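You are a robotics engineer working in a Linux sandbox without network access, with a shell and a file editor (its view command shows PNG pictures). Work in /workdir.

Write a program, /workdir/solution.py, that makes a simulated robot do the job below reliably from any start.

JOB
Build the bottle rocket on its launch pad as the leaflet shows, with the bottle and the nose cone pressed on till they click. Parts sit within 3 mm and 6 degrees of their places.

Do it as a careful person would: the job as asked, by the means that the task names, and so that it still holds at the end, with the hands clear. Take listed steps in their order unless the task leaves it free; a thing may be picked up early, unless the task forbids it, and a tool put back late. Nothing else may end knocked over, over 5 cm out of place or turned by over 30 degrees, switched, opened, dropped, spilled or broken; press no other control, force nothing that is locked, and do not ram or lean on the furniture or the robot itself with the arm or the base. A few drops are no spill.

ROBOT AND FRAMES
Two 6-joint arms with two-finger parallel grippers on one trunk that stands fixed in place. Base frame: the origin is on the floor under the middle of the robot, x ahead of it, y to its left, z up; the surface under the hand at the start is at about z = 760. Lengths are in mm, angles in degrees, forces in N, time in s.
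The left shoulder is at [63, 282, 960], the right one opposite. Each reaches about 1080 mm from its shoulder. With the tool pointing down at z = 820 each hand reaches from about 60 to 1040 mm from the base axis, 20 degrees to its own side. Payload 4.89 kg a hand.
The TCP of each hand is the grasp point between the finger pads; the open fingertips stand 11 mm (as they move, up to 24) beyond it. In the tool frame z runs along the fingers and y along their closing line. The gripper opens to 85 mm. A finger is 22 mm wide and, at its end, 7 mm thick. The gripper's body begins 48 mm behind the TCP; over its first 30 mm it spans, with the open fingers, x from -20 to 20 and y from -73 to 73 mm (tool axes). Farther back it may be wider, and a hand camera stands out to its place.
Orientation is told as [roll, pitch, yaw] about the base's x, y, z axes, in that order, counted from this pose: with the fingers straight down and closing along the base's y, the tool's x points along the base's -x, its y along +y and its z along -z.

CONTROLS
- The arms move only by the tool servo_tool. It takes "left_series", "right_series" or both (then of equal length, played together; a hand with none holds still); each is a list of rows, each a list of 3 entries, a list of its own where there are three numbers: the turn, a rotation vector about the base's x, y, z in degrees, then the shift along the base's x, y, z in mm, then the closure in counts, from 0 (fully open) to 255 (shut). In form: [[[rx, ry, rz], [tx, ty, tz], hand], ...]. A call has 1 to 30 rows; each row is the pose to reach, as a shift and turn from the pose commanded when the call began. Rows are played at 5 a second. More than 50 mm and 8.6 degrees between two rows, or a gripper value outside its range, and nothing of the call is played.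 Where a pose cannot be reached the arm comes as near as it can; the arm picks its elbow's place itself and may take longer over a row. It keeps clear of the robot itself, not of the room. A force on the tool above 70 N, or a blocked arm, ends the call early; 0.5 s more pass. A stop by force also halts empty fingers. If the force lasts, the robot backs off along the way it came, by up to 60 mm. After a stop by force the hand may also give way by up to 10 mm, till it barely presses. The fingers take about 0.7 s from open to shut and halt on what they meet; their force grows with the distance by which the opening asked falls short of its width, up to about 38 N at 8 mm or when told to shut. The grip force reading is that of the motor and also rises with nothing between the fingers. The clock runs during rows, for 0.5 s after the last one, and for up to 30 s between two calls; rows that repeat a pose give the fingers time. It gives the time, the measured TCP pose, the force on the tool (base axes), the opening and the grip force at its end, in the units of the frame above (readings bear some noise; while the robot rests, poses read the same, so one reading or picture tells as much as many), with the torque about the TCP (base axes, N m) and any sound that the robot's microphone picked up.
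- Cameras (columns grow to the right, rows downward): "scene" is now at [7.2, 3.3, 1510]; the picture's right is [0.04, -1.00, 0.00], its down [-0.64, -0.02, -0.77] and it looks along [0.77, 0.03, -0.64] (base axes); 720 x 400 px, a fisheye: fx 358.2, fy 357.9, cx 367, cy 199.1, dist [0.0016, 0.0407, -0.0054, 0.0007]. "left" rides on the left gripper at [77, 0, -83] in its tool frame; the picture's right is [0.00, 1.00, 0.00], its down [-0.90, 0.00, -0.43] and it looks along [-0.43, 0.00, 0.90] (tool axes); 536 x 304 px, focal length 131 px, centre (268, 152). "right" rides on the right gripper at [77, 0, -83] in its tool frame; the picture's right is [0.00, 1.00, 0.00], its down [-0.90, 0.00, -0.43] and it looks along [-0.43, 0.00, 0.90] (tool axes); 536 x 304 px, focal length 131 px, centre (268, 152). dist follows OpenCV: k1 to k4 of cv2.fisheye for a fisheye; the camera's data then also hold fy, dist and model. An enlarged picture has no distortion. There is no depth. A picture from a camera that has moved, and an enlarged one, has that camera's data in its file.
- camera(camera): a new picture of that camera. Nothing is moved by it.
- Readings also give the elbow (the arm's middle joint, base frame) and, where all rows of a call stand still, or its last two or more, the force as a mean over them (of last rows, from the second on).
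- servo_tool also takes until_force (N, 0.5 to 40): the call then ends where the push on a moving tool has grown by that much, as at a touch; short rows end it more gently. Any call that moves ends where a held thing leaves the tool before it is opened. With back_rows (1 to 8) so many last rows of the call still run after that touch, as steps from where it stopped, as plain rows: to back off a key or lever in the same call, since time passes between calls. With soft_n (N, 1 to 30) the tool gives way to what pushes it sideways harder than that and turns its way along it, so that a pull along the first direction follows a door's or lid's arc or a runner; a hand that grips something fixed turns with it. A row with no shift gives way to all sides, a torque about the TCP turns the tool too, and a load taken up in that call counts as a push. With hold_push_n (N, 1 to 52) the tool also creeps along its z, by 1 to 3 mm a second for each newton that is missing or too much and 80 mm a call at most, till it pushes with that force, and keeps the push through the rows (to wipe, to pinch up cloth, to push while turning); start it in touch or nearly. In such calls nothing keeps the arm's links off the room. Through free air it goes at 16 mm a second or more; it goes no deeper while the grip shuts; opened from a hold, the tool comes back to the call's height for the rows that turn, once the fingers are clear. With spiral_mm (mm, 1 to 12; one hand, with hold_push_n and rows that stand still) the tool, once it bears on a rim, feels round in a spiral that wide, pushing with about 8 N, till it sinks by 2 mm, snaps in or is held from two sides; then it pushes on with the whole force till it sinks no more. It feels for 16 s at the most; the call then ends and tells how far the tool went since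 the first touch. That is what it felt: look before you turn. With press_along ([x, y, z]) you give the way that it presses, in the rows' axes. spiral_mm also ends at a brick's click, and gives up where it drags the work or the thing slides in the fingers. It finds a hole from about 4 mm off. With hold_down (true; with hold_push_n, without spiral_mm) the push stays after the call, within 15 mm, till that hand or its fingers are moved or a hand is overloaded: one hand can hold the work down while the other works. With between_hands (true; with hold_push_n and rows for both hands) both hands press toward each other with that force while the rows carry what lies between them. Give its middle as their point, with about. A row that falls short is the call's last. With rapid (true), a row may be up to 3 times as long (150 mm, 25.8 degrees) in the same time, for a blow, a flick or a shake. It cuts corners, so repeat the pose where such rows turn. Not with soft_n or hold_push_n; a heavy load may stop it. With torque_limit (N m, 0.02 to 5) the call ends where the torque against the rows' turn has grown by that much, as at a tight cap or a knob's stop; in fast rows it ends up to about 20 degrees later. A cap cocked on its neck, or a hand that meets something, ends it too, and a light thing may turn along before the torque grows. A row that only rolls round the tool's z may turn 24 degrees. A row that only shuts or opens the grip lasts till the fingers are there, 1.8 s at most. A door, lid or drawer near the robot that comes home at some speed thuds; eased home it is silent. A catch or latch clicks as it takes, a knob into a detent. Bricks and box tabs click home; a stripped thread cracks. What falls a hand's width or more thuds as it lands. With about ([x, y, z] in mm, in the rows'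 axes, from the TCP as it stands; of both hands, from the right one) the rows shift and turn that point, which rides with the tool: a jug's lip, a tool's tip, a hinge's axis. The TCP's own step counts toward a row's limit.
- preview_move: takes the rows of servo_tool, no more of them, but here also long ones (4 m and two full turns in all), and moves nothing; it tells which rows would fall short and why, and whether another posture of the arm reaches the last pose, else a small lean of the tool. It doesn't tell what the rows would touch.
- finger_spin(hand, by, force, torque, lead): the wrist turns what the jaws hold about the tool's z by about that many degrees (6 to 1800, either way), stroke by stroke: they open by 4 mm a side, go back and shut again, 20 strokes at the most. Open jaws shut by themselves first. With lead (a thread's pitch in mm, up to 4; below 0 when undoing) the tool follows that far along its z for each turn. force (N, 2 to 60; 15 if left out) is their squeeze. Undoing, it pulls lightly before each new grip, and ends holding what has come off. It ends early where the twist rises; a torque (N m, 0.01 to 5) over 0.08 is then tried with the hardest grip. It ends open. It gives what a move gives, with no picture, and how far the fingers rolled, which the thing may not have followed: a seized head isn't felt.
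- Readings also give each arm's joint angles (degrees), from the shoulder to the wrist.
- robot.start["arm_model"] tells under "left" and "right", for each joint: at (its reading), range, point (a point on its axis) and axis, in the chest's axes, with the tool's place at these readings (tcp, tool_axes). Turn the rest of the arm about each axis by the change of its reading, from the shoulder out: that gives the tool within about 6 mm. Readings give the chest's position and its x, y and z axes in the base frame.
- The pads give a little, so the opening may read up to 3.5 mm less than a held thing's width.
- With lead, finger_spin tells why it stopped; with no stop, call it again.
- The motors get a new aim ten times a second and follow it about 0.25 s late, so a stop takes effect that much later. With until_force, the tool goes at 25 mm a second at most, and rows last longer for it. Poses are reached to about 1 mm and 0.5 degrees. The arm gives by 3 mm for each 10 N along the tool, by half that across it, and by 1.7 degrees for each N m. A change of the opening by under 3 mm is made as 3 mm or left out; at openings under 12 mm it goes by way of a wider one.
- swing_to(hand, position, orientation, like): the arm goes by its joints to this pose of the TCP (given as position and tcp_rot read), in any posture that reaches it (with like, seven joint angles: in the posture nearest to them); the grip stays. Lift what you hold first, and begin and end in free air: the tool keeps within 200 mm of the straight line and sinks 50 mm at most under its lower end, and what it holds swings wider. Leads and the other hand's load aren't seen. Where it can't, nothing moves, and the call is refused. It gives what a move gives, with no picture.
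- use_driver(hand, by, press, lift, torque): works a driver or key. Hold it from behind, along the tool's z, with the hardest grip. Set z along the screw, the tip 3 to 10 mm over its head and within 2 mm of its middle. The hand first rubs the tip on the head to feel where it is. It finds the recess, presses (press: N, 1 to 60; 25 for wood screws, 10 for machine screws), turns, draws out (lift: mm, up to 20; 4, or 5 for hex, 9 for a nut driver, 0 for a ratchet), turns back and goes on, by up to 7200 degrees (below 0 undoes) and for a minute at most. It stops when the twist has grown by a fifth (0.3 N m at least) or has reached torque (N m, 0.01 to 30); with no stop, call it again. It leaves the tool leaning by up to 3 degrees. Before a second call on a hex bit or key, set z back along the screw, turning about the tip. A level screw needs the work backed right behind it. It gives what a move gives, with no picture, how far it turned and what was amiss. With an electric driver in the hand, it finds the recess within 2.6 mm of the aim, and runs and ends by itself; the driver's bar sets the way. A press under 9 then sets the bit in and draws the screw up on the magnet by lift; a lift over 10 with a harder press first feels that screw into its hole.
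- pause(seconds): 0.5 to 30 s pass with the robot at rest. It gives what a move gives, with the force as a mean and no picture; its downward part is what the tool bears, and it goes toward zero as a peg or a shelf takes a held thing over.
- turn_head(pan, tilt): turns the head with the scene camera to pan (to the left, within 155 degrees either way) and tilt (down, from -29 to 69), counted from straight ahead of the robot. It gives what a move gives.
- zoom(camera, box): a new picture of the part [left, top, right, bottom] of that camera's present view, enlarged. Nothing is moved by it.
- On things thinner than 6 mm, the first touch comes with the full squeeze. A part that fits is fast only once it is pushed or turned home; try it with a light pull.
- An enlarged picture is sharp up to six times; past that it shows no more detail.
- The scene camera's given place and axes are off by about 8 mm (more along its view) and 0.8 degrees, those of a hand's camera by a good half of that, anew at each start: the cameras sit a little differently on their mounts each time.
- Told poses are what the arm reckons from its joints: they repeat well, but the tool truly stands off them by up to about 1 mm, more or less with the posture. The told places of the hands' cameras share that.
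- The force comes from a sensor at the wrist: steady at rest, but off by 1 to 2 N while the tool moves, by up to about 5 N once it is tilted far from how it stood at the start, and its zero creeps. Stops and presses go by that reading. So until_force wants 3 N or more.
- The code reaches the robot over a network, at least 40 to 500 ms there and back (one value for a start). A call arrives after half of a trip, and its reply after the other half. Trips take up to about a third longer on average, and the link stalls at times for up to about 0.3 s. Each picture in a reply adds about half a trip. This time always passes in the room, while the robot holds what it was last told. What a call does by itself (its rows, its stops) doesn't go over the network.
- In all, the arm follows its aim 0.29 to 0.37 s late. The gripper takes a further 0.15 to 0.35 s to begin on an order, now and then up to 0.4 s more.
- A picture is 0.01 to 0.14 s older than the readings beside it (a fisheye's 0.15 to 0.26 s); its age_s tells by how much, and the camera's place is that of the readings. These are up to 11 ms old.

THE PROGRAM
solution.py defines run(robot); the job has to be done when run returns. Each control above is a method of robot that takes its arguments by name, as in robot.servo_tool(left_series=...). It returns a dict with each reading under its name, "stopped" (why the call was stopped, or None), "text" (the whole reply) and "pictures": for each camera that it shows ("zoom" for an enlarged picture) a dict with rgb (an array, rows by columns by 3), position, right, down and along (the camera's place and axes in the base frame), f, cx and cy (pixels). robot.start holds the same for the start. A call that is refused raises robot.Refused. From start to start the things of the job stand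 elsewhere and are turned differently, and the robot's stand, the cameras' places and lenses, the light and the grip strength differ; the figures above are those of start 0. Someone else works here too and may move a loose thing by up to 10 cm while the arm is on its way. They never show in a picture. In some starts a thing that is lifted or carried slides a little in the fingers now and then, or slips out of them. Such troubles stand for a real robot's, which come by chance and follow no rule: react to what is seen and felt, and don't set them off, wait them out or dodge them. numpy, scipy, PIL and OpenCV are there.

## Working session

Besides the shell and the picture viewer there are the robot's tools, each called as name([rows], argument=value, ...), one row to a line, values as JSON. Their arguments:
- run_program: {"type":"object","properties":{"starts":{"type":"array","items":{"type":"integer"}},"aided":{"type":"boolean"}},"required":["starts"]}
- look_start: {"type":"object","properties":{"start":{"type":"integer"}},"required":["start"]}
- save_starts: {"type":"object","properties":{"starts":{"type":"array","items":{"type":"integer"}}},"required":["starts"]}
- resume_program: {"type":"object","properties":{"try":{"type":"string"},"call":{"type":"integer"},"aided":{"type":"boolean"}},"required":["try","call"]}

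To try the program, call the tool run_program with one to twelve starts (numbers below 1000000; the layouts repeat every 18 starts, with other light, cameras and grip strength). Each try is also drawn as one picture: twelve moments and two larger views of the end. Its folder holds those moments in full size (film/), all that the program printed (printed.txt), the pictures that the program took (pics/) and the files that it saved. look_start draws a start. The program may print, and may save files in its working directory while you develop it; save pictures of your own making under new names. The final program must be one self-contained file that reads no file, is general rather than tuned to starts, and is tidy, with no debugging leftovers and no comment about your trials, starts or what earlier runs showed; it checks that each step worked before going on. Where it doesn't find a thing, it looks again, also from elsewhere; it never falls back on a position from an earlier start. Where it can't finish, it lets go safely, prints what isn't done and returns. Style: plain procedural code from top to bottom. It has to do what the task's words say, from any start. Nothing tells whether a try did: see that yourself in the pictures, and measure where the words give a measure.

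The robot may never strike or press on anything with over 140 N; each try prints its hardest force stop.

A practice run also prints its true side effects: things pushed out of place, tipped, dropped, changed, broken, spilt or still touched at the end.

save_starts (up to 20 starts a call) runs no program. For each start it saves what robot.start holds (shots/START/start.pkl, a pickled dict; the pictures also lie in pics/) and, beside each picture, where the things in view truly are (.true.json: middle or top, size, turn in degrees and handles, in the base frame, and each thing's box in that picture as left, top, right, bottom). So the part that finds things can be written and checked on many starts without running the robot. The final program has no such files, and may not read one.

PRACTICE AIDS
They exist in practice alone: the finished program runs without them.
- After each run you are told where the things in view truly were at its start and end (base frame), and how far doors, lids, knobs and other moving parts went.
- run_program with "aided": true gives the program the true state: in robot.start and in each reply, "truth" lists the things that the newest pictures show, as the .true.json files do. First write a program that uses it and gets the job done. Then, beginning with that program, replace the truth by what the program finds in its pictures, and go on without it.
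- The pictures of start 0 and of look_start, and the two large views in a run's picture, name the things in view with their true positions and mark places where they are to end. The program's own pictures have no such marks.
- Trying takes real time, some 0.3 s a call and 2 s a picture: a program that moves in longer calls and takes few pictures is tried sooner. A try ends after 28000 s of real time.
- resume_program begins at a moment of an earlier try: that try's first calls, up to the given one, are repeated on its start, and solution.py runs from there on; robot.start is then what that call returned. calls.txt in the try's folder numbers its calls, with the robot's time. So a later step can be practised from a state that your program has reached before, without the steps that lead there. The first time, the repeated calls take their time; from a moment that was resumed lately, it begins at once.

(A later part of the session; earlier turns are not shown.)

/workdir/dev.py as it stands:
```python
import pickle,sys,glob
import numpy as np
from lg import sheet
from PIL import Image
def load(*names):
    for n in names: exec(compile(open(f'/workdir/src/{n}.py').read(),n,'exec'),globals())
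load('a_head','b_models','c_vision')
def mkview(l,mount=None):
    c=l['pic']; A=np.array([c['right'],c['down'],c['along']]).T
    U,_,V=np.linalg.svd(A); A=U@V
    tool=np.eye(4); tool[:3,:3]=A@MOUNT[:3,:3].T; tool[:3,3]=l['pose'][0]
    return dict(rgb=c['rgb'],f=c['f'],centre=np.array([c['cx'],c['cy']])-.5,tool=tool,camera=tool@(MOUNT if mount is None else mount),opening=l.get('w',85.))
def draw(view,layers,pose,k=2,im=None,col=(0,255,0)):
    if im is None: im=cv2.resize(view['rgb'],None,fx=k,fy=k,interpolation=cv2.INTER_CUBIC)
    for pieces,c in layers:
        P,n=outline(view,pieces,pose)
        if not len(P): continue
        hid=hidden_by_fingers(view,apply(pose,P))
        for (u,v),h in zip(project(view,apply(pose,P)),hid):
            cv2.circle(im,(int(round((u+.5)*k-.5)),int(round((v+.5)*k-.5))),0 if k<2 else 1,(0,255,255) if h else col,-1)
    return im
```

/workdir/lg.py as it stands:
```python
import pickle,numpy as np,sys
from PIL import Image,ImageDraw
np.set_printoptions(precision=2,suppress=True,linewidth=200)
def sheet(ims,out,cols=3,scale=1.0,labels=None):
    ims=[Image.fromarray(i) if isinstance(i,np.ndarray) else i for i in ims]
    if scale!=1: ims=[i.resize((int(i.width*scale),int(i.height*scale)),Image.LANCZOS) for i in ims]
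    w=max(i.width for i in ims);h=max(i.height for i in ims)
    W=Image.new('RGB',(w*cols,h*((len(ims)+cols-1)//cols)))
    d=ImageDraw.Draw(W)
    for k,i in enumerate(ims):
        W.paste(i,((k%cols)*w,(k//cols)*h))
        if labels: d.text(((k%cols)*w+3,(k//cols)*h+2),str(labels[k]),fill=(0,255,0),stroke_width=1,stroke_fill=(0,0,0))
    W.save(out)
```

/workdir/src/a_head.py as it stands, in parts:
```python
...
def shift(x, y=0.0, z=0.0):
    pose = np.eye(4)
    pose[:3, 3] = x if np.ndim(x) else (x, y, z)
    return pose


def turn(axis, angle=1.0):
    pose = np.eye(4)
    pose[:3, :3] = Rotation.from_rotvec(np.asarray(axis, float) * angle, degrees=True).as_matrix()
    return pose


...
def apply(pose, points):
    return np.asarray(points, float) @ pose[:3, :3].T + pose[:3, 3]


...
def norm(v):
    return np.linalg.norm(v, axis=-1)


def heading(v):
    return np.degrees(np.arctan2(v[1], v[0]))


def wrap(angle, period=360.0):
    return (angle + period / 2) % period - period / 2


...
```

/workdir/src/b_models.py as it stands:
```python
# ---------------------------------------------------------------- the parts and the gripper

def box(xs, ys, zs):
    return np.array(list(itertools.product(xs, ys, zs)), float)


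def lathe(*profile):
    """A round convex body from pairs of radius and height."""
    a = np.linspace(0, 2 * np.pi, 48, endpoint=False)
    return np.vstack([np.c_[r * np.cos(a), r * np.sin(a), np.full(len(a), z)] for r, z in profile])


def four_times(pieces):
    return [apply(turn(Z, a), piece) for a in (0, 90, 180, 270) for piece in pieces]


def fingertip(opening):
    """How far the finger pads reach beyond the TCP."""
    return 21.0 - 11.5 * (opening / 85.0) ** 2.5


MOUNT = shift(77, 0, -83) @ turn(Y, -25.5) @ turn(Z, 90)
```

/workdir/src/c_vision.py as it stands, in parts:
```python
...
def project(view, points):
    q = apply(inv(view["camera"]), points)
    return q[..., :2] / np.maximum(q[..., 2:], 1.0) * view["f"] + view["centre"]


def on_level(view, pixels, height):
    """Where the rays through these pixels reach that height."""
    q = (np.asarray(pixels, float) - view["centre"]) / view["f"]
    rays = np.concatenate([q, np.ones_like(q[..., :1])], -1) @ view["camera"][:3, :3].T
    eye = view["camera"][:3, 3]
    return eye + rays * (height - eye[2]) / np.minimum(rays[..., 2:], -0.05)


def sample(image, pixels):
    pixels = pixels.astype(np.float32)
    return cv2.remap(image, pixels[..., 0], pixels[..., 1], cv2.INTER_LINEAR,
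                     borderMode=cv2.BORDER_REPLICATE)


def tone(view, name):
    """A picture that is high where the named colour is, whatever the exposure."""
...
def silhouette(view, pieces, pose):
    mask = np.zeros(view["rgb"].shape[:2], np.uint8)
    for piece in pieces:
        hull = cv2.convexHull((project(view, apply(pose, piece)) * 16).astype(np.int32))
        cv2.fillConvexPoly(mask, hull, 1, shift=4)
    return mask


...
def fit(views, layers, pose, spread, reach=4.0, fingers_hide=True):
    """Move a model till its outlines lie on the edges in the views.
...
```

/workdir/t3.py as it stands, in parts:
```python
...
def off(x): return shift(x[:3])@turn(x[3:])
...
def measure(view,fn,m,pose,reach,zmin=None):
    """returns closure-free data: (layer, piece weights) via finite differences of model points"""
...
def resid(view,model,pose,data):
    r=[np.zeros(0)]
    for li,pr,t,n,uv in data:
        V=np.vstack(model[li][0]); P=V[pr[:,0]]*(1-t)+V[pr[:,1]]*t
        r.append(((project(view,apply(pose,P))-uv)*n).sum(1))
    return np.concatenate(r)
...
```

```bash
cd /workdir; python3 - <<'E'
s=open('src/b_models.py').read()
s=s[:s.index('def fingertip')]+'''def fingertip(opening):
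    """How far the finger pads reach beyond the TCP."""
    return 24.6 - 13.5 * (opening / 85.0) ** 2.5


def finger_pieces(opening):
    half, tip, pieces = opening / 2 + 0.1, fingertip(opening), []
    corner = [(6.2 + 4.75 * np.cos(a), 4.75 - 4.75 * np.sin(a)) for a in np.linspace(0, np.pi / 2, 5)]
    back = ((3, 6.4), (12, 6.4), (13.55, 11.7), (13.55, 36), (3, 36))
    for side in (1, -1):
        pieces.append(np.array([(e * x, side * (half + y), tip - z) for x, z in corner + [(10.95, 36)]
                                for y in (0, 6.6) for e in (1, -1)]))
        pieces.append(np.array([(x, side * (half + y), tip - z) for y, z in back for x in (6.9, -6.9)]))
    return pieces


TABLE, BOARD = 760.0, 769.0
MOUNT = shift(77, 0, -83) @ turn(Y, -25.5) @ turn(Z, 90)

# Each part's frame has its origin at the foot of the part as it stands in the rocket, z up.
DECK = 28.9
PAD = [lathe((62, 0), (62, DECK - 2.7), (59.3, DECK)), lathe((10, DECK), (10, 83), (8, 85))]
PEG_TOP = [lathe((8.1, 85))]
SLOT = [box((19, 29.33), (s * 5.43, s * 7.88), (43.45,)) for s in (1, -1)] \\
    + [box((26.95, 29.33), (s * 3.06, s * 7.88), (43.45,)) for s in (1, -1)] \\
    + [box((19, 21), (-7.88, 7.88), (43.45,))]
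COLLAR_TOP = [lathe((20.6, 45))] + four_times(SLOT)
COLLAR = [lathe((20.6, 0), (20.6, 45))] + four_times([box((19, 29.33), (-7.88, 7.88), (0, 43.45))])
# A fin's origin is under the middle of its spine; x points to its tip.
FIN = [box((-2.38, 2.38), (-4.72, 4.72), (0, 40.4)),
       np.array([(x, y, z) for x, z in ((1.4, 3), (1.9, 40.4), (16, 62), (49.9, 20.1), (49.9, 0))
                 for y in (-2.37, 2.37)])]
CONE = [lathe((28.5, 0), (28.5, 18), (28, 28), (26.5, 38), (23.7, 48), (19.5, 58), (14, 65), (7, 70.5), (0, 72))]
LABEL_RADIUS, LABEL_ENDS = 26.2, (58.5, 126.5)
LABEL = [lathe(*[(LABEL_RADIUS, z) for z in LABEL_ENDS])]


'''
open('src/b_models.py','w').write(s)
s=open('src/c_vision.py').read()
s=s.replace('''            "pink"''','''            "not blue": lambda: (r - b) / (b + 20),
            "pink"''')
open('src/c_vision.py','w').write(s)
E
cat >> dev.py <<'E'
np.set_printoptions(precision=2,suppress=True,linewidth=200)
def calib(l):
    v=mkview(l); P=[apply(inv(MOUNT),p) for p in finger_pieces(v['opening'])]
    p,q=fit([v],[(P,'dark')],v['camera'],(3,3,5,.35,.35,.35),8,False)
    return MOUNT@inv(inv(v['camera'])@p)
def dataset(d):
    L=pickle.load(open(f'runs/{d}/log.pkl','rb')); T=[t for l in L for t in (l.get('truth') or [])]
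    if d.startswith('004'):
        J=pickle.load(open('joint.pkl','rb')); M={h:MOUNT@shift(J[d,h][:3])@turn(J[d,h][3:]) for h in('left','right')}
    else: M={h:calib([l for l in L if l['tag']=='finger' and l['hand']==h][0]) for h in('left','right')}
    V=[]
    for l in L:
        if 'hand' in l:
            v=mkview(l,M[l['hand']]); v['tag']=l['tag']; v['hand']=l['hand']; v['truth']=l['truth']; V.append(v)
    return V,T
DS=['004_start15']+[f'005_start{s}' for s in (1,2,4,8)]
E
cat > t5.py <<'E'
from t3 import *
ZS=[0,10,20,30,40,50,58,64,68,70.5]
def cone(m): return [([lathe(*zip(m[:-1],ZS),(0,m[-1]))],'red')]
def label(m,ends): return [([lathe((m[0],m[1]),(m[0],m[2]))],'blue')]+[([lathe((m[0],m[1+e]))],'not blue') for e in ends]
def bpose(q): return shift(q[:3])@turn(Z,q[3])@turn(X,q[4])@shift(0,0,-73.5)
items=[];par={};sig={}
def P(k,v,s): par[k]=np.array(v,float); sig[k]=np.array(s,float)*np.ones(len(v))
P('cone',[28.5,28.5,28.4,27.7,26,23,19.5,15,10.5,7,72],[.3]*3+[1]*7+[.5]); P('label',[26.2,58.5,126.5],[.5,2,2])
for d in DS:
    V,T=dataset(d)
    for i,v in enumerate(V):
        if v['tag'] not in('cone','bot') or v['f']<300: continue
        t=[t for t in v['truth'] if t['name']=={'cone':'nose cone','bot':'rocket bottle'}[v['tag']]][0]
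        v['key']=(d,'v',i); P(v['key'],[0]*6,[.25,.25,.25,.08,.08,.08]); v['c0']=v['camera']
        if v['tag']=='cone': P((d,'cone'),[*t['centre'][:2],769],[.6,.6,.3]); items.append((v,'cone',(d,'cone'),cone,shift))
        else:
            best=None
            for a in(0,180):
                q=[*t['centre'],t['yaw']+a,t['tilt']]; p=bpose(q); e=apply(inv(p),v['camera'][:3,3])[2]; ends=[0]*int(e<55)+[1]*int(e>130)
                sc=fit([v],label(par['label'],ends),p,[1,1,1,1,1,.01],2)[1]
                if best is None or sc>best[0]: best=(sc,q,ends,a)
            print(d,best)
            P((d,'bot'),best[1],[.6,.6,.4,.5,.4]); items.append((v,'label',(d,'bot'),(lambda m,e=best[2]:label(m,e)),bpose))
keys=list(par); ix={};o=0
for k in keys: ix[k]=np.arange(o,o+len(par[k])); o+=len(par[k])
x0=np.concatenate([par[k] for k in keys]); s0=np.concatenate([sig[k] for k in keys]); x=x0.copy()
def setup(it,x):
    v=it[0]; v['camera']=v['c0']@off(x[ix[v['key']]]); return it[4](x[ix[it[2]]])
for reach in (6,6,4,3,2,2,2):
    H=np.diag(s0**-2.); g=(x0-x)/s0**2; st={}
    for it in items:
        v,mk,ok,fn,_=it; pose=setup(it,x); data=measure(v,fn,x[ix[mk]],pose,reach)
        f=lambda x:resid(v,fn(x[ix[mk]]),setup(it,x),data); r=f(x)
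        I=np.concatenate([ix[k] for k in (mk,ok,v['key'])]); J=[]
        for i in I: y=x.copy(); y[i]+=.01; J.append((f(y)-r)/.01)
        J=np.array(J).T; sc=max(.6,reach/3); w=1/(1+(r/sc)**2)/(3*sc)**2
        H[np.ix_(I,I)]+=(J.T*w)@J; g[I]-=(J.T*w)@r; st.setdefault(mk,[]).append(np.median(abs(r)))
    x=x+np.linalg.solve(H,g)
print({k:np.array(v) for k,v in st.items()})
for k in keys:
    if isinstance(k,str): print(k,x[ix[k]])
    elif k[1]!='v': print(k,x[ix[k]]-par[k])
ims=[]
for it in items[1:19:2]: pose=setup(it,x); ims.append(draw(it[0],it[3](x[ix[it[1]]]),pose,1))
sheet(ims,'/tmp/a.png',3)
E
python3 t5.py
```

```text
004_start15 (0.5661764705882353, [775.0, -178.0, 794.0, 148.0, 92], [], 180)
004_start15 (0.5918367346938775, [775.0, -178.0, 794.0, 148.0, 92], [0], 180)
005_start1 (0.5703703703703704, [859.0, -209.0, 794.0, 230.0, 92], [], 180)
005_start1 (0.48314606741573035, [859.0, -209.0, 794.0, 230.0, 92], [0], 180)
005_start1 (0.5103092783505154, [859.0, -209.0, 794.0, 230.0, 92], [1], 180)
005_start2 (0.43147208121827413, [746.0, -86.0, 795.0, 152.0, 98], [0], 0)
005_start2 (0.6030927835051546, [746.0, -86.0, 795.0, 152.0, 98], [0], 0)
005_start2 (0.5813953488372093, [746.0, -86.0, 795.0, 152.0, 98], [], 0)
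005_start4 (0.9210526315789473, [853.0, -205.0, 842.0, -86.0, 0], [1], 0)
005_start8 (0.6940298507462687, [707.0, -317.0, 794.0, 229.0, 92], [], 180)
005_start8 (0.4858757062146893, [707.0, -317.0, 794.0, 229.0, 92], [0], 180)
005_start8 (0.5773195876288659, [707.0, -317.0, 794.0, 229.0, 92], [1], 180)
{'cone': array([0.13, 0.18, 0.18, 0.14, 0.19, 0.15, 0.18]), 'label': array([0.68, 0.75, 0.48, 0.77, 0.52, 1.27, 1.02, 0.95, 0.3 , 0.4 , 0.48, 0.3 ])}
cone [28.6  28.5  28.6  28.14 26.32 23.27 19.46 15.34 11.07  7.34 72.  ]
label [ 26.36  60.21 125.33]
('004_start15', 'cone') [-0.55 -0.18  0.  ]
('004_start15', 'bot') [ 0.26 -0.39 -0.08 -1.6  -0.14]
('005_start1', 'bot') [ 0.75 -0.02  0.19 -2.03 -0.25]
('005_start1', 'cone') [ 0.25 -0.23  0.04]
('005_start2', 'bot') [-0.9  -0.02 -0.18  2.1   0.2 ]
('005_start2', 'cone') [-0.44  0.24  0.06]
('005_start4', 'bot') [ 0.43 -0.11  0.06 -0.02  0.06]
('005_start4', 'cone') [0.3  0.23 0.03]
('005_start8', 'bot') [-0.71  0.71 -0.24 -1.7  -0.15]
('005_start8', 'cone') [-0.53  0.34 -0.23]
```

View /tmp/a.png

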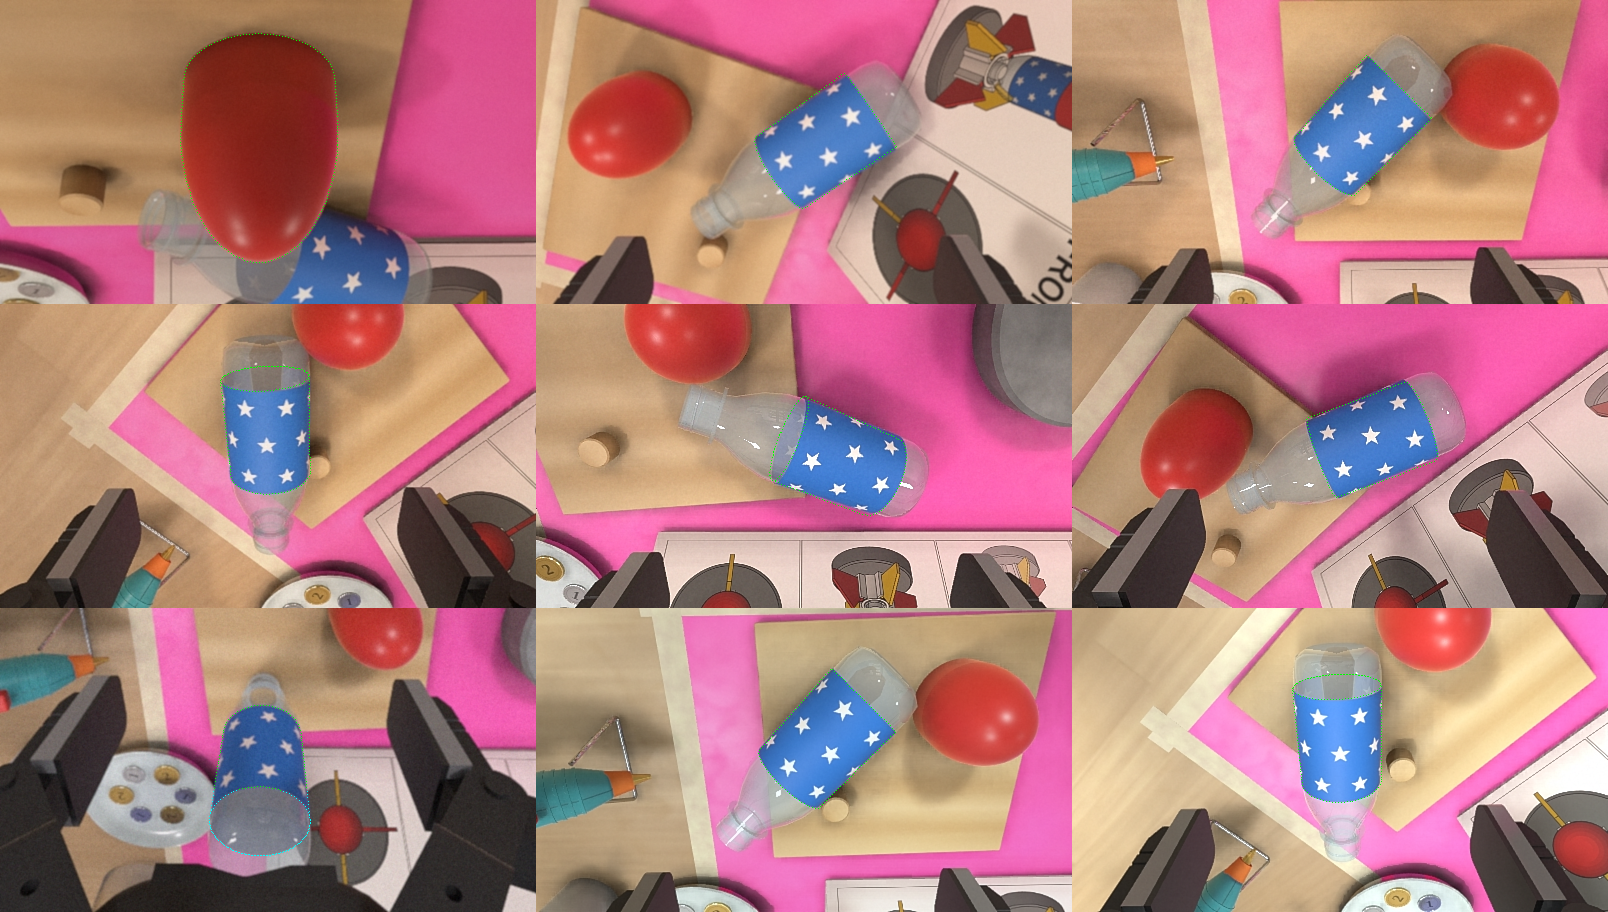

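```bash
cd /workdir; sed -i 's/\[.6,.6,.4,.5,.4\]/[.6,.6,.4,5,.4]/; s/for reach in (6,6,4,3,2,2,2)/for reach in (6,6,6,4,4,3,2,2,2)/' t5.py; python3 t5.py | grep -A1 "^label\|^{"
python3 - <<'E'
s=open('src/b_models.py').read()
s=s[:s.index('CONE =')]+'''CONE = [lathe((28.55, 0), (28.55, 20), (28.1, 30), (26.3, 40), (23.3, 50), (19.5, 58), (15.3, 64),
              (11.1, 68), (7.3, 70.5), (0, 72))]
LABEL_RADIUS, LABEL_ENDS = 26.4, (60.0, 125.0)
LABEL = [lathe(*[(LABEL_RADIUS, z) for z in LABEL_ENDS])]

# For keeping clear, everything is a set of balls: rows of x, y, z and radius.
BALLS = {
    "pad": np.array([(0, 0, z, 11) for z in (45, 60, 75)] + [(0, 0, 0, 40)]
                    + [(*p, 17) for p in lathe((47, 14))[::3]]),
    "collar": np.array([(0, 0, 22, 27)] + [(*p, 10) for p in lathe((21, 9), (21, 22), (21, 36))[::12]]),
    "fin": np.array([(x, 0, z, 6) for x, z in ((1, 5), (1, 20), (1, 36), (9, 46), (16, 56), (26, 43),
                                               (36, 30), (45, 18), (45, 5), (23, 5), (18, 28))]),
    "bottle": np.array([(0, 0, 10, 14), (0, 0, 25, 16), (0, 0, 42, 21)]
                       + [(0, 0, z, 27) for z in (62, 77, 92, 107, 122)] + [(*p, 10) for p in lathe((16, 138))[::6]]),
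    "cone": np.array([(0, 0, 10, 30), (0, 0, 26, 29), (0, 0, 40, 26), (0, 0, 54, 18)]),
}


def gripper_balls(opening):
    half, tip = opening / 2, fingertip(opening)
    side = [(x, half + 3, tip - z, 5) for x in (-6.5, 6.5) for z in (5, 14, 24, 34)]
    side += [(0, half + 8, tip - z, 7.5) for z in (13, 23, 33)]
    side += [(0, half + 13, tip - 44, 13), (0, half + 17, tip - 58, 16), (0, half / 2 + 33, -70, 20),
             (0, 20, -70, 21)]
    body = [(0, 0, -105, 42), (0, 0, -150, 45), (0, 0, -195, 48), (79, 0, -92, 27), (55, 0, -115, 18)]
    return np.array(side + [(x, -y, z, r) for x, y, z, r in side] + body)


def balls_at(pose, balls):
    return np.c_[apply(pose, balls[:, :3]), balls[:, 3]]


'''
open('src/b_models.py','w').write(s)
E
cat > src/d_find.py <<'E'
# ---------------------------------------------------------------- finding things in a picture

SCENE = {}      # "mat": front x, right y, left y; "leaflet": foot x, right y, left y
THINGS = {}     # name: balls of what stands on the table
FREE = (3, 3, 3, 3, 3, 3)
STANDING = (5, 5, 0.3, 0.05, 0.05, 8)


def kind_of(name):
    return "fin" if "fin" in name else name


def colour_of(name):
    return {"cone": "red", "bottle": "blue", "collar": "white", "pad": "grey"}.get(name, name.split()[0])


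def layers_of(name, view, pose):
    kind = kind_of(name)
    if kind == "bottle":
        height = apply(inv(pose), view["camera"][:3, 3])[2]
        rims = [z for z, way in zip(LABEL_ENDS, (-1, 1)) if (height - z) * way > 8]
        return [(LABEL, "blue")] + [([lathe((LABEL_RADIUS, z))], "not blue") for z in rims]
    if kind == "pad":
        return [(PAD, "grey"), (PEG_TOP, "white")]
    return [({"collar": COLLAR_TOP, "fin": FIN, "cone": CONE}[kind], colour_of(name))]


def measure(view, name, pose, spread, reach=4.0):
    return fit([view], layers_of(name, view, pose), pose, spread, reach)


def in_work_area(points):
    x, y = np.asarray(points)[..., 0], np.asarray(points)[..., 1]
    front, right, left = SCENE["mat"]
    foot, leaflet_right, leaflet_left = SCENE.get("leaflet", (np.inf, 0, 0))
    on_leaflet = (x > foot) & (y > leaflet_right - 10) & (y < leaflet_left + 10)
    return (x > front - 300) & (x < front + 330) & (y > right - 60) & (y < left + 60) & ~on_leaflet


def plan_view(view, height):
    """A 1 mm grid over the work area at that height, its pixels, and where the view covers it."""
    front, right, left = SCENE["mat"]
    xs, ys = np.arange(front - 300, front + 400), np.arange(right - 150, left + 150)
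    grid = np.stack(np.broadcast_arrays(xs[:, None], ys, height), -1)
    pixels = project(view, grid)
    return grid, pixels, ((pixels > 0) & (pixels < np.array(view["rgb"].shape[1::-1]) - 1)).all(-1)


def ring_mean(image, inner, outer):
    r = np.hypot(*np.mgrid[-outer:outer + 1, -outer:outer + 1])
    kernel = ((r >= inner) & (r <= outer)).astype(np.float32)
    return cv2.filter2D(image, -1, kernel / kernel.sum())


def peaks(score, grid, least, count=3):
    score, found = score.copy(), []
    while len(found) < count and score.max() > least:
        i, j = np.unravel_index(score.argmax(), score.shape)
        found.append((float(score[i, j]), grid[i, j]))
        score[max(i - 40, 0):i + 40, max(j - 40, 0):j + 40] = 0
    return found


def find_mat(views):
    points = []
    for view in views:
        pink = cv2.erode((tone(view, "pink") > 0.15).astype(np.uint8), np.ones((3, 3)))
        points.append(on_level(view, np.argwhere(pink)[:, ::-1], TABLE))
    points = np.vstack(points)
    points = points[norm(points[:, :2]) < 1400]
    if len(points) < 300:
        return None
    front = np.percentile(points[:, 0], 1)
    return (front, *np.percentile(points[points[:, 0] < front + 200, 1], (0.5, 99.5)))


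def find_leaflet(view):
    """The foot of the leaflet: the near edge of the largest patch of paper."""
    grid, pixels, covered = plan_view(view, TABLE)
    paper = (sample(tone(view, "grey"), pixels) > 0.68) & (sample(tone(view, "white"), pixels) > 0.5)
    paper = cv2.morphologyEx((paper & covered).astype(np.uint8), cv2.MORPH_CLOSE, np.ones((7, 7)))
    paper = cv2.morphologyEx(paper, cv2.MORPH_OPEN, np.ones((25, 9)))
    count, labels, stats, _ = cv2.connectedComponentsWithStats(paper)
    if count < 2:
        return None
    patch = labels == 1 + stats[1:, cv2.CC_STAT_AREA].argmax()
    columns = np.flatnonzero(patch.any(0))
    edge = grid[patch.argmax(0)[columns], columns]
    foot = np.median(edge[:, 0])
    ys = edge[abs(edge[:, 0] - foot) < 12, 1]
    return (foot, ys.min(), ys.max()) if len(ys) > 150 else None


def find_clutter(view):
    """Balls over the glue gun, which stands just beside the mat."""
    teal = cv2.erode((tone(view, "teal") > 0.25).astype(np.uint8), np.ones((3, 3)))
    points = on_level(view, np.argwhere(teal)[:, ::-1], TABLE + 70)
    points = points[(points[:, 0] < SCENE["mat"][0] + 330)]
    cells = np.unique(np.round(points / 15), axis=0) * 15
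    return np.c_[cells, np.full(len(cells), 38.0)]


def spot_pad(view):
    grid, pixels, covered = plan_view(view, TABLE + DECK - 2)
    white = sample(tone(view, "white"), pixels)
    grey = ((sample(tone(view, "grey"), pixels) > 0.7) & (white > 0.25) & (white < 0.82) & covered).astype(np.float32)
    score = (ring_mean(grey, 0, 58) - ring_mean(grey, 66, 78)) * in_work_area(grid)
    return [(s, shift(p[0], p[1], TABLE)) for s, p in peaks(score, grid, 0.35)]


def spot_collar(view):
    found = []
    for level in (BOARD, TABLE):
        grid, pixels, covered = plan_view(view, level + 45)
        white = sample(tone(view, "white"), pixels) * covered
        around = np.maximum(ring_mean(white, 0, 11), ring_mean(white, 23, 34))
        score = (ring_mean(white, 16, 19) - around) * in_work_area(grid)
        score *= ring_mean(covered.astype(np.float32), 0, 30) > 0.98
        for s, p in peaks(score, grid, 0.12):
            poses = [shift(p[0], p[1], level) @ turn(Z, a) for a in range(-45, 45, 5)]
            lit = [tone(view, "white")[silhouette(view, COLLAR_TOP, q) > 0].mean() for q in poses]
            found.append((s, poses[np.argmax(lit)]))
    return found


def resting_poses(kind):
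    """How a part may stand or lie, with its middle over the origin."""
    if kind == "cone":
        return [shift(0, 0, BOARD)]
    if kind == "fin":
        return [turn(Z, a) @ shift(-20, 0, BOARD) for a in range(0, 360, 10)]
    lying = shift(0, 0, BOARD + 24) @ turn(Y, 92) @ shift(0, 0, -np.mean(LABEL_ENDS))
    return [shift(0, 0, BOARD)] + [turn(Z, a) @ lying for a in range(0, 180, 10)]


def spot_coloured(view, name):
    """Match each patch of the part's colour with the part's silhouettes."""
    kind, colour = kind_of(name), colour_of(name)
    pieces, least, most = {"fin": (FIN, 150, 3500), "cone": (CONE, 1500, 9000), "bottle": (LABEL, 1300, 9000)}[kind]
    mask = (tone(view, colour) > {"red": 0.5, "yellow": 0.57, "blue": 0.25}[colour]).astype(np.uint8)
    if colour == "yellow":
        mask &= tone(view, "red") < 0.4
    found = []
    for contour in cv2.findContours(mask, cv2.RETR_EXTERNAL, cv2.CHAIN_APPROX_SIMPLE)[0]:
        if cv2.contourArea(contour) < 20:
            continue
        contour = contour if kind == "fin" else cv2.convexHull(contour)
        patch = cv2.drawContours(np.zeros_like(mask), [contour], 0, 1, -1)
        middle = np.argwhere(patch).mean(0)[::-1]
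        place = on_level(view, middle, TABLE + 40)
        area = patch.sum() * (apply(inv(view["camera"]), place)[2] / view["f"]) ** 2
        if not least < area < most * 2:
            continue
        matches = []
        for rest in resting_poses(kind):
            centre = apply(rest, np.vstack(pieces).mean(0))
            pose = shift(on_level(view, middle, centre[2]) - centre) @ rest
            moments = cv2.moments(silhouette(view, pieces, pose), True)
            if moments["m00"] and in_work_area(apply(pose, np.vstack(pieces).mean(0))):
                drawn = np.array([moments["m10"], moments["m01"]]) / moments["m00"]
                pose = shift(on_level(view, middle, centre[2]) - on_level(view, drawn, centre[2])) @ pose
                model = silhouette(view, pieces, pose)
                matches.append((np.count_nonzero(model & patch) / np.count_nonzero(model | patch), pose))
        found += [m for m in sorted(matches, key=lambda m: -m[0])[:3] if m[0] > 0.45]
    return found


def spot(view, name):
    """Rough poses at which the part may be, the likeliest first."""
    found = spot_pad(view) if name == "pad" else spot_collar(view) if name == "collar" else spot_coloured(view, name)
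    return [pose for _, pose in sorted(found, key=lambda f: -f[0])]


def stars_point_up(view, pose):
    """From -1 to 1: whether the stars on the label point along z, as they do toward the bottle's base."""
    eye = apply(inv(pose), view["camera"][:3, 3])
    arcs, zs = np.meshgrid(np.arange(-30, 30, 0.4), np.arange(LABEL_ENDS[0] + 1, LABEL_ENDS[1] - 1, 0.4))
    a = np.arctan2(eye[1], eye[0]) + arcs / LABEL_RADIUS
    skin = np.stack([LABEL_RADIUS * np.cos(a), LABEL_RADIUS * np.sin(a), zs], -1)
    blue = sample(tone(view, "blue"), project(view, apply(pose, skin)))
    count, labels, stats, _ = cv2.connectedComponentsWithStats((blue < 0.5 * np.median(blue)).astype(np.uint8))
    rim = set(np.r_[labels[0], labels[-1], labels[:, 0], labels[:, -1]])
    votes = []
    for k in set(range(1, count)) - rim:
        if 150 < stats[k, cv2.CC_STAT_AREA] < 900:
            star = (zs + 1j * arcs)[labels == k]
            star -= star.mean()
            votes.append((star ** 5).sum().real / (abs(star) ** 5).sum())
    return float(np.mean(votes)) if len(votes) >= 2 else 0.0


def recognise(view, name):
    """Exact poses of the parts of that name in a close view, the best fitting first."""
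    found = []
    for pose in spot(view, name)[:9]:
        upright = pose[2, 2] > 0.9
        if name == "bottle" and not upright:
            pose, share = measure(view, name, pose, (5, 5, 5, 8, 8, 0.01), 6)
            pose, share = measure(view, name, pose, (2, 2, 2, 3, 3, 0.01), 2)
            up = stars_point_up(view, pose)
            pose = pose if up > 0 else pose @ shift(0, 0, sum(LABEL_ENDS)) @ turn(X, 180)
            share *= abs(up) > 0.15
        else:
            pose, share = measure(view, name, pose, STANDING, 6 if name == "pad" else 4)
            if name == "cone":
                lower = measure(view, name, shift(0, 0, TABLE - BOARD) @ pose, STANDING, 6)
                pose, share = max((pose, share), lower, key=lambda f: f[1])
        found.append((share, pose))
    best = []
    for share, pose in sorted(found, key=lambda f: -f[0]):
        if share > 0.5 and all(norm(middle_of(name, pose) - middle_of(name, q)) > 25 for q in best):
            best.append(pose)
            LAST.append(share)
    return best


def middle_of(name, pose):
    return apply(pose, {"pad": (0, 0, 35), "collar": (0, 0, 28), "fin": (18, 0, 28), "bottle": (0, 0, 92),
                        "cone": (0, 0, 34)}[kind_of(name)])


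E
cat > t6.py <<'E'
from dev import *
import dev,time
dev.LAST=LAST=[]
load('d_find'); from dev import *
TN={'pad':'launch pad','collar':'fin collar','red fin':'rocket fin','yellow fin':'rocket fin','cone':'nose cone','bottle':'rocket bottle'}
CEN={'pad':(0,0,42.5),'collar':(0,0,22.5),'fin':(24.1,0,31),'cone':(0,0,36),'bottle':(0,0,73.5)}
def err(name,pose,T):
    c=apply(pose,CEN[kind_of(name)]); t=min([t for t in T if t['name']==TN[name]],key=lambda t:norm(c-t['centre']))
    y=wrap(heading(pose[:3,0])-t['yaw'],90 if name=='collar' else 360) if 'fin' in name or name=='collar' else 0
    return np.r_[c-t['centre'],y].round(1).tolist()
if __name__=='__main__':
  for d in DS[1:]:
    V,T=dataset(d); SCENE.clear()
    SCENE['mat']=find_mat([mkview(dict(pic=p,pose=(st[h+'_position'],))) for st in [pickle.load(open(f'shots/{d[9:]}/start.pkl','rb'))] for h in('left','right') for p in [st['pictures'][h]]])
    print(d,np.array(SCENE['mat']))
    for v in V:
        if v['tag']=='survey':
            lf=find_leaflet(v); print(' leaflet',np.array(lf),len(find_clutter(v))); SCENE['leaflet']=lf if 'leaflet' not in SCENE else (lf[0],min(lf[1],SCENE['leaflet'][1]),max(lf[2],SCENE['leaflet'][2]))
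    for v in V:
        names={'survey':['pad','collar','red fin','yellow fin'] if v['hand']=='left' else ['cone','bottle'],'collar':['collar'],'fins':['red fin','yellow fin'],'pad':['pad'],'bot':['bottle'],'cone':['cone']}.get(v['tag'],[])
        for n in names:
            t=time.time(); LAST.clear()
            r=spot(v,n) if v['tag']=='survey' else recognise(v,n)
            if v['tag']=='survey': print('  s',n,[round(float(norm(np.array(err(n,p,T)[:2])))) for p in r],round(time.time()-t,1))
            else: print('  ',n,[err(n,p,T) for p in r],np.round(LAST,2),round(time.time()-t,1), round(stars_point_up(v,r[0]),2) if n=='bottle' and r else '')
E
python3 t6.py
```

```text
{'cone': array([0.13, 0.18, 0.18, 0.14, 0.19, 0.15, 0.18]), 'label': array([0.21, 0.18, 0.15, 0.19, 0.24, 0.15, 0.15, 0.11, 0.29, 0.2 , 0.22, 0.28])}
cone [28.61 28.5  28.6  28.14 26.32 23.27 19.46 15.34 11.1   7.33 72.  ]
label [ 26.41  60.23 125.27]
('004_start15', 'cone') [-0.55 -0.18  0.  ]
005_start1 [ 778.54 -281.68  382.64]
 leaflet [ 981.54 -338.68  -92.68] 0
 leaflet None 21Traceback (most recent call last):
  File "/workdir/t6.py", line 18, in <module>
    lf=find_leaflet(v); print(' leaflet',np.array(lf),len(find_clutter(v))); SCENE['leaflet']=lf if 'leaflet' not in SCENE else (lf[0],min(lf[1],SCENE['leaflet'][1]),max(lf[2],SCENE['leaflet'][2]))
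                                                                                                                                 ~~^^^
TypeError: 'NoneType' object is not subscriptable
```

```bash
cd /workdir && ls -la && ls runs shots | head -60 && wc -l src/*.py *.py
```

```text
total 108
drwxr-xr-x  7 agent agent 4096 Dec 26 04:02 .
drwxr-xr-x 22 root  root  4096 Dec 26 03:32 ..
-rw-r--r--  1 agent agent 2401 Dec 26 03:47 ba.py
-rw-r--r--  1 agent agent 2284 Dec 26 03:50 body.py
-rw-r--r--  1 agent agent 1941 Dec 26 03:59 dev.py
-rw-r--r--  1 agent agent 6715 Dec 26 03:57 joint.pkl
-rw-r--r--  1 agent agent  707 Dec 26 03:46 lg.py
-rw-r--r--  1 agent agent 2879 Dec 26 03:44 lib0.py
-rw-r--r--  1 agent agent 1567 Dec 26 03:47 meas.py
-rw-r--r--  1 agent agent  524 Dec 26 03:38 mont.py
drwxr-xr-x  2 agent agent 4096 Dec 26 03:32 pics
drwxr-xr-x  9 agent agent 4096 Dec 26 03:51 runs
drwxr-xr-x 20 agent agent 4096 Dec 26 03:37 shots
-rw-r--r--  1 agent agent  531 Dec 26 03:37 show_truth.py
-rw-r--r--  1 agent agent 5163 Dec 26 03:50 solution.py
drwxr-xr-x  2 agent agent 4096 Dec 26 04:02 src
drwxr-xr-x  3 agent agent 4096 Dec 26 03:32 start0
-rw-r--r--  1 agent agent  322 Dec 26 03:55 t1.py
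-rw-r--r--  1 agent agent  643 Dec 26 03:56 t2.py
-rw-r--r--  1 agent agent 6424 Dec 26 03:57 t3.py
-rw-r--r--  1 agent agent  853 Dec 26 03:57 t4.py
-rw-r--r--  1 agent agent 2625 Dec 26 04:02 t5.py
-rw-r--r--  1 agent agent 1843 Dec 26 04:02 t6.py
-rw-r--r--  1 agent agent 1029 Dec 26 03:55 xb.pkl
runs:
002_start0
003_start0
004_start15
005_start1
005_start2
005_start4
005_start8

shots:
0
1
10
11
12
13
14
15
16
17
2
3
4
5
6
7
8
9
   61 src/a_head.py
   80 src/b_models.py
  142 src/c_vision.py
  221 src/d_find.py
   51 ba.py
   39 body.py
   37 dev.py
   13 lg.py
   64 lib0.py
   26 meas.py
   11 mont.py
    9 show_truth.py
  103 solution.py
    9 t1.py
   15 t2.py
  110 t3.py
   15 t4.py
   45 t5.py
   25 t6.py
 1076 total
```

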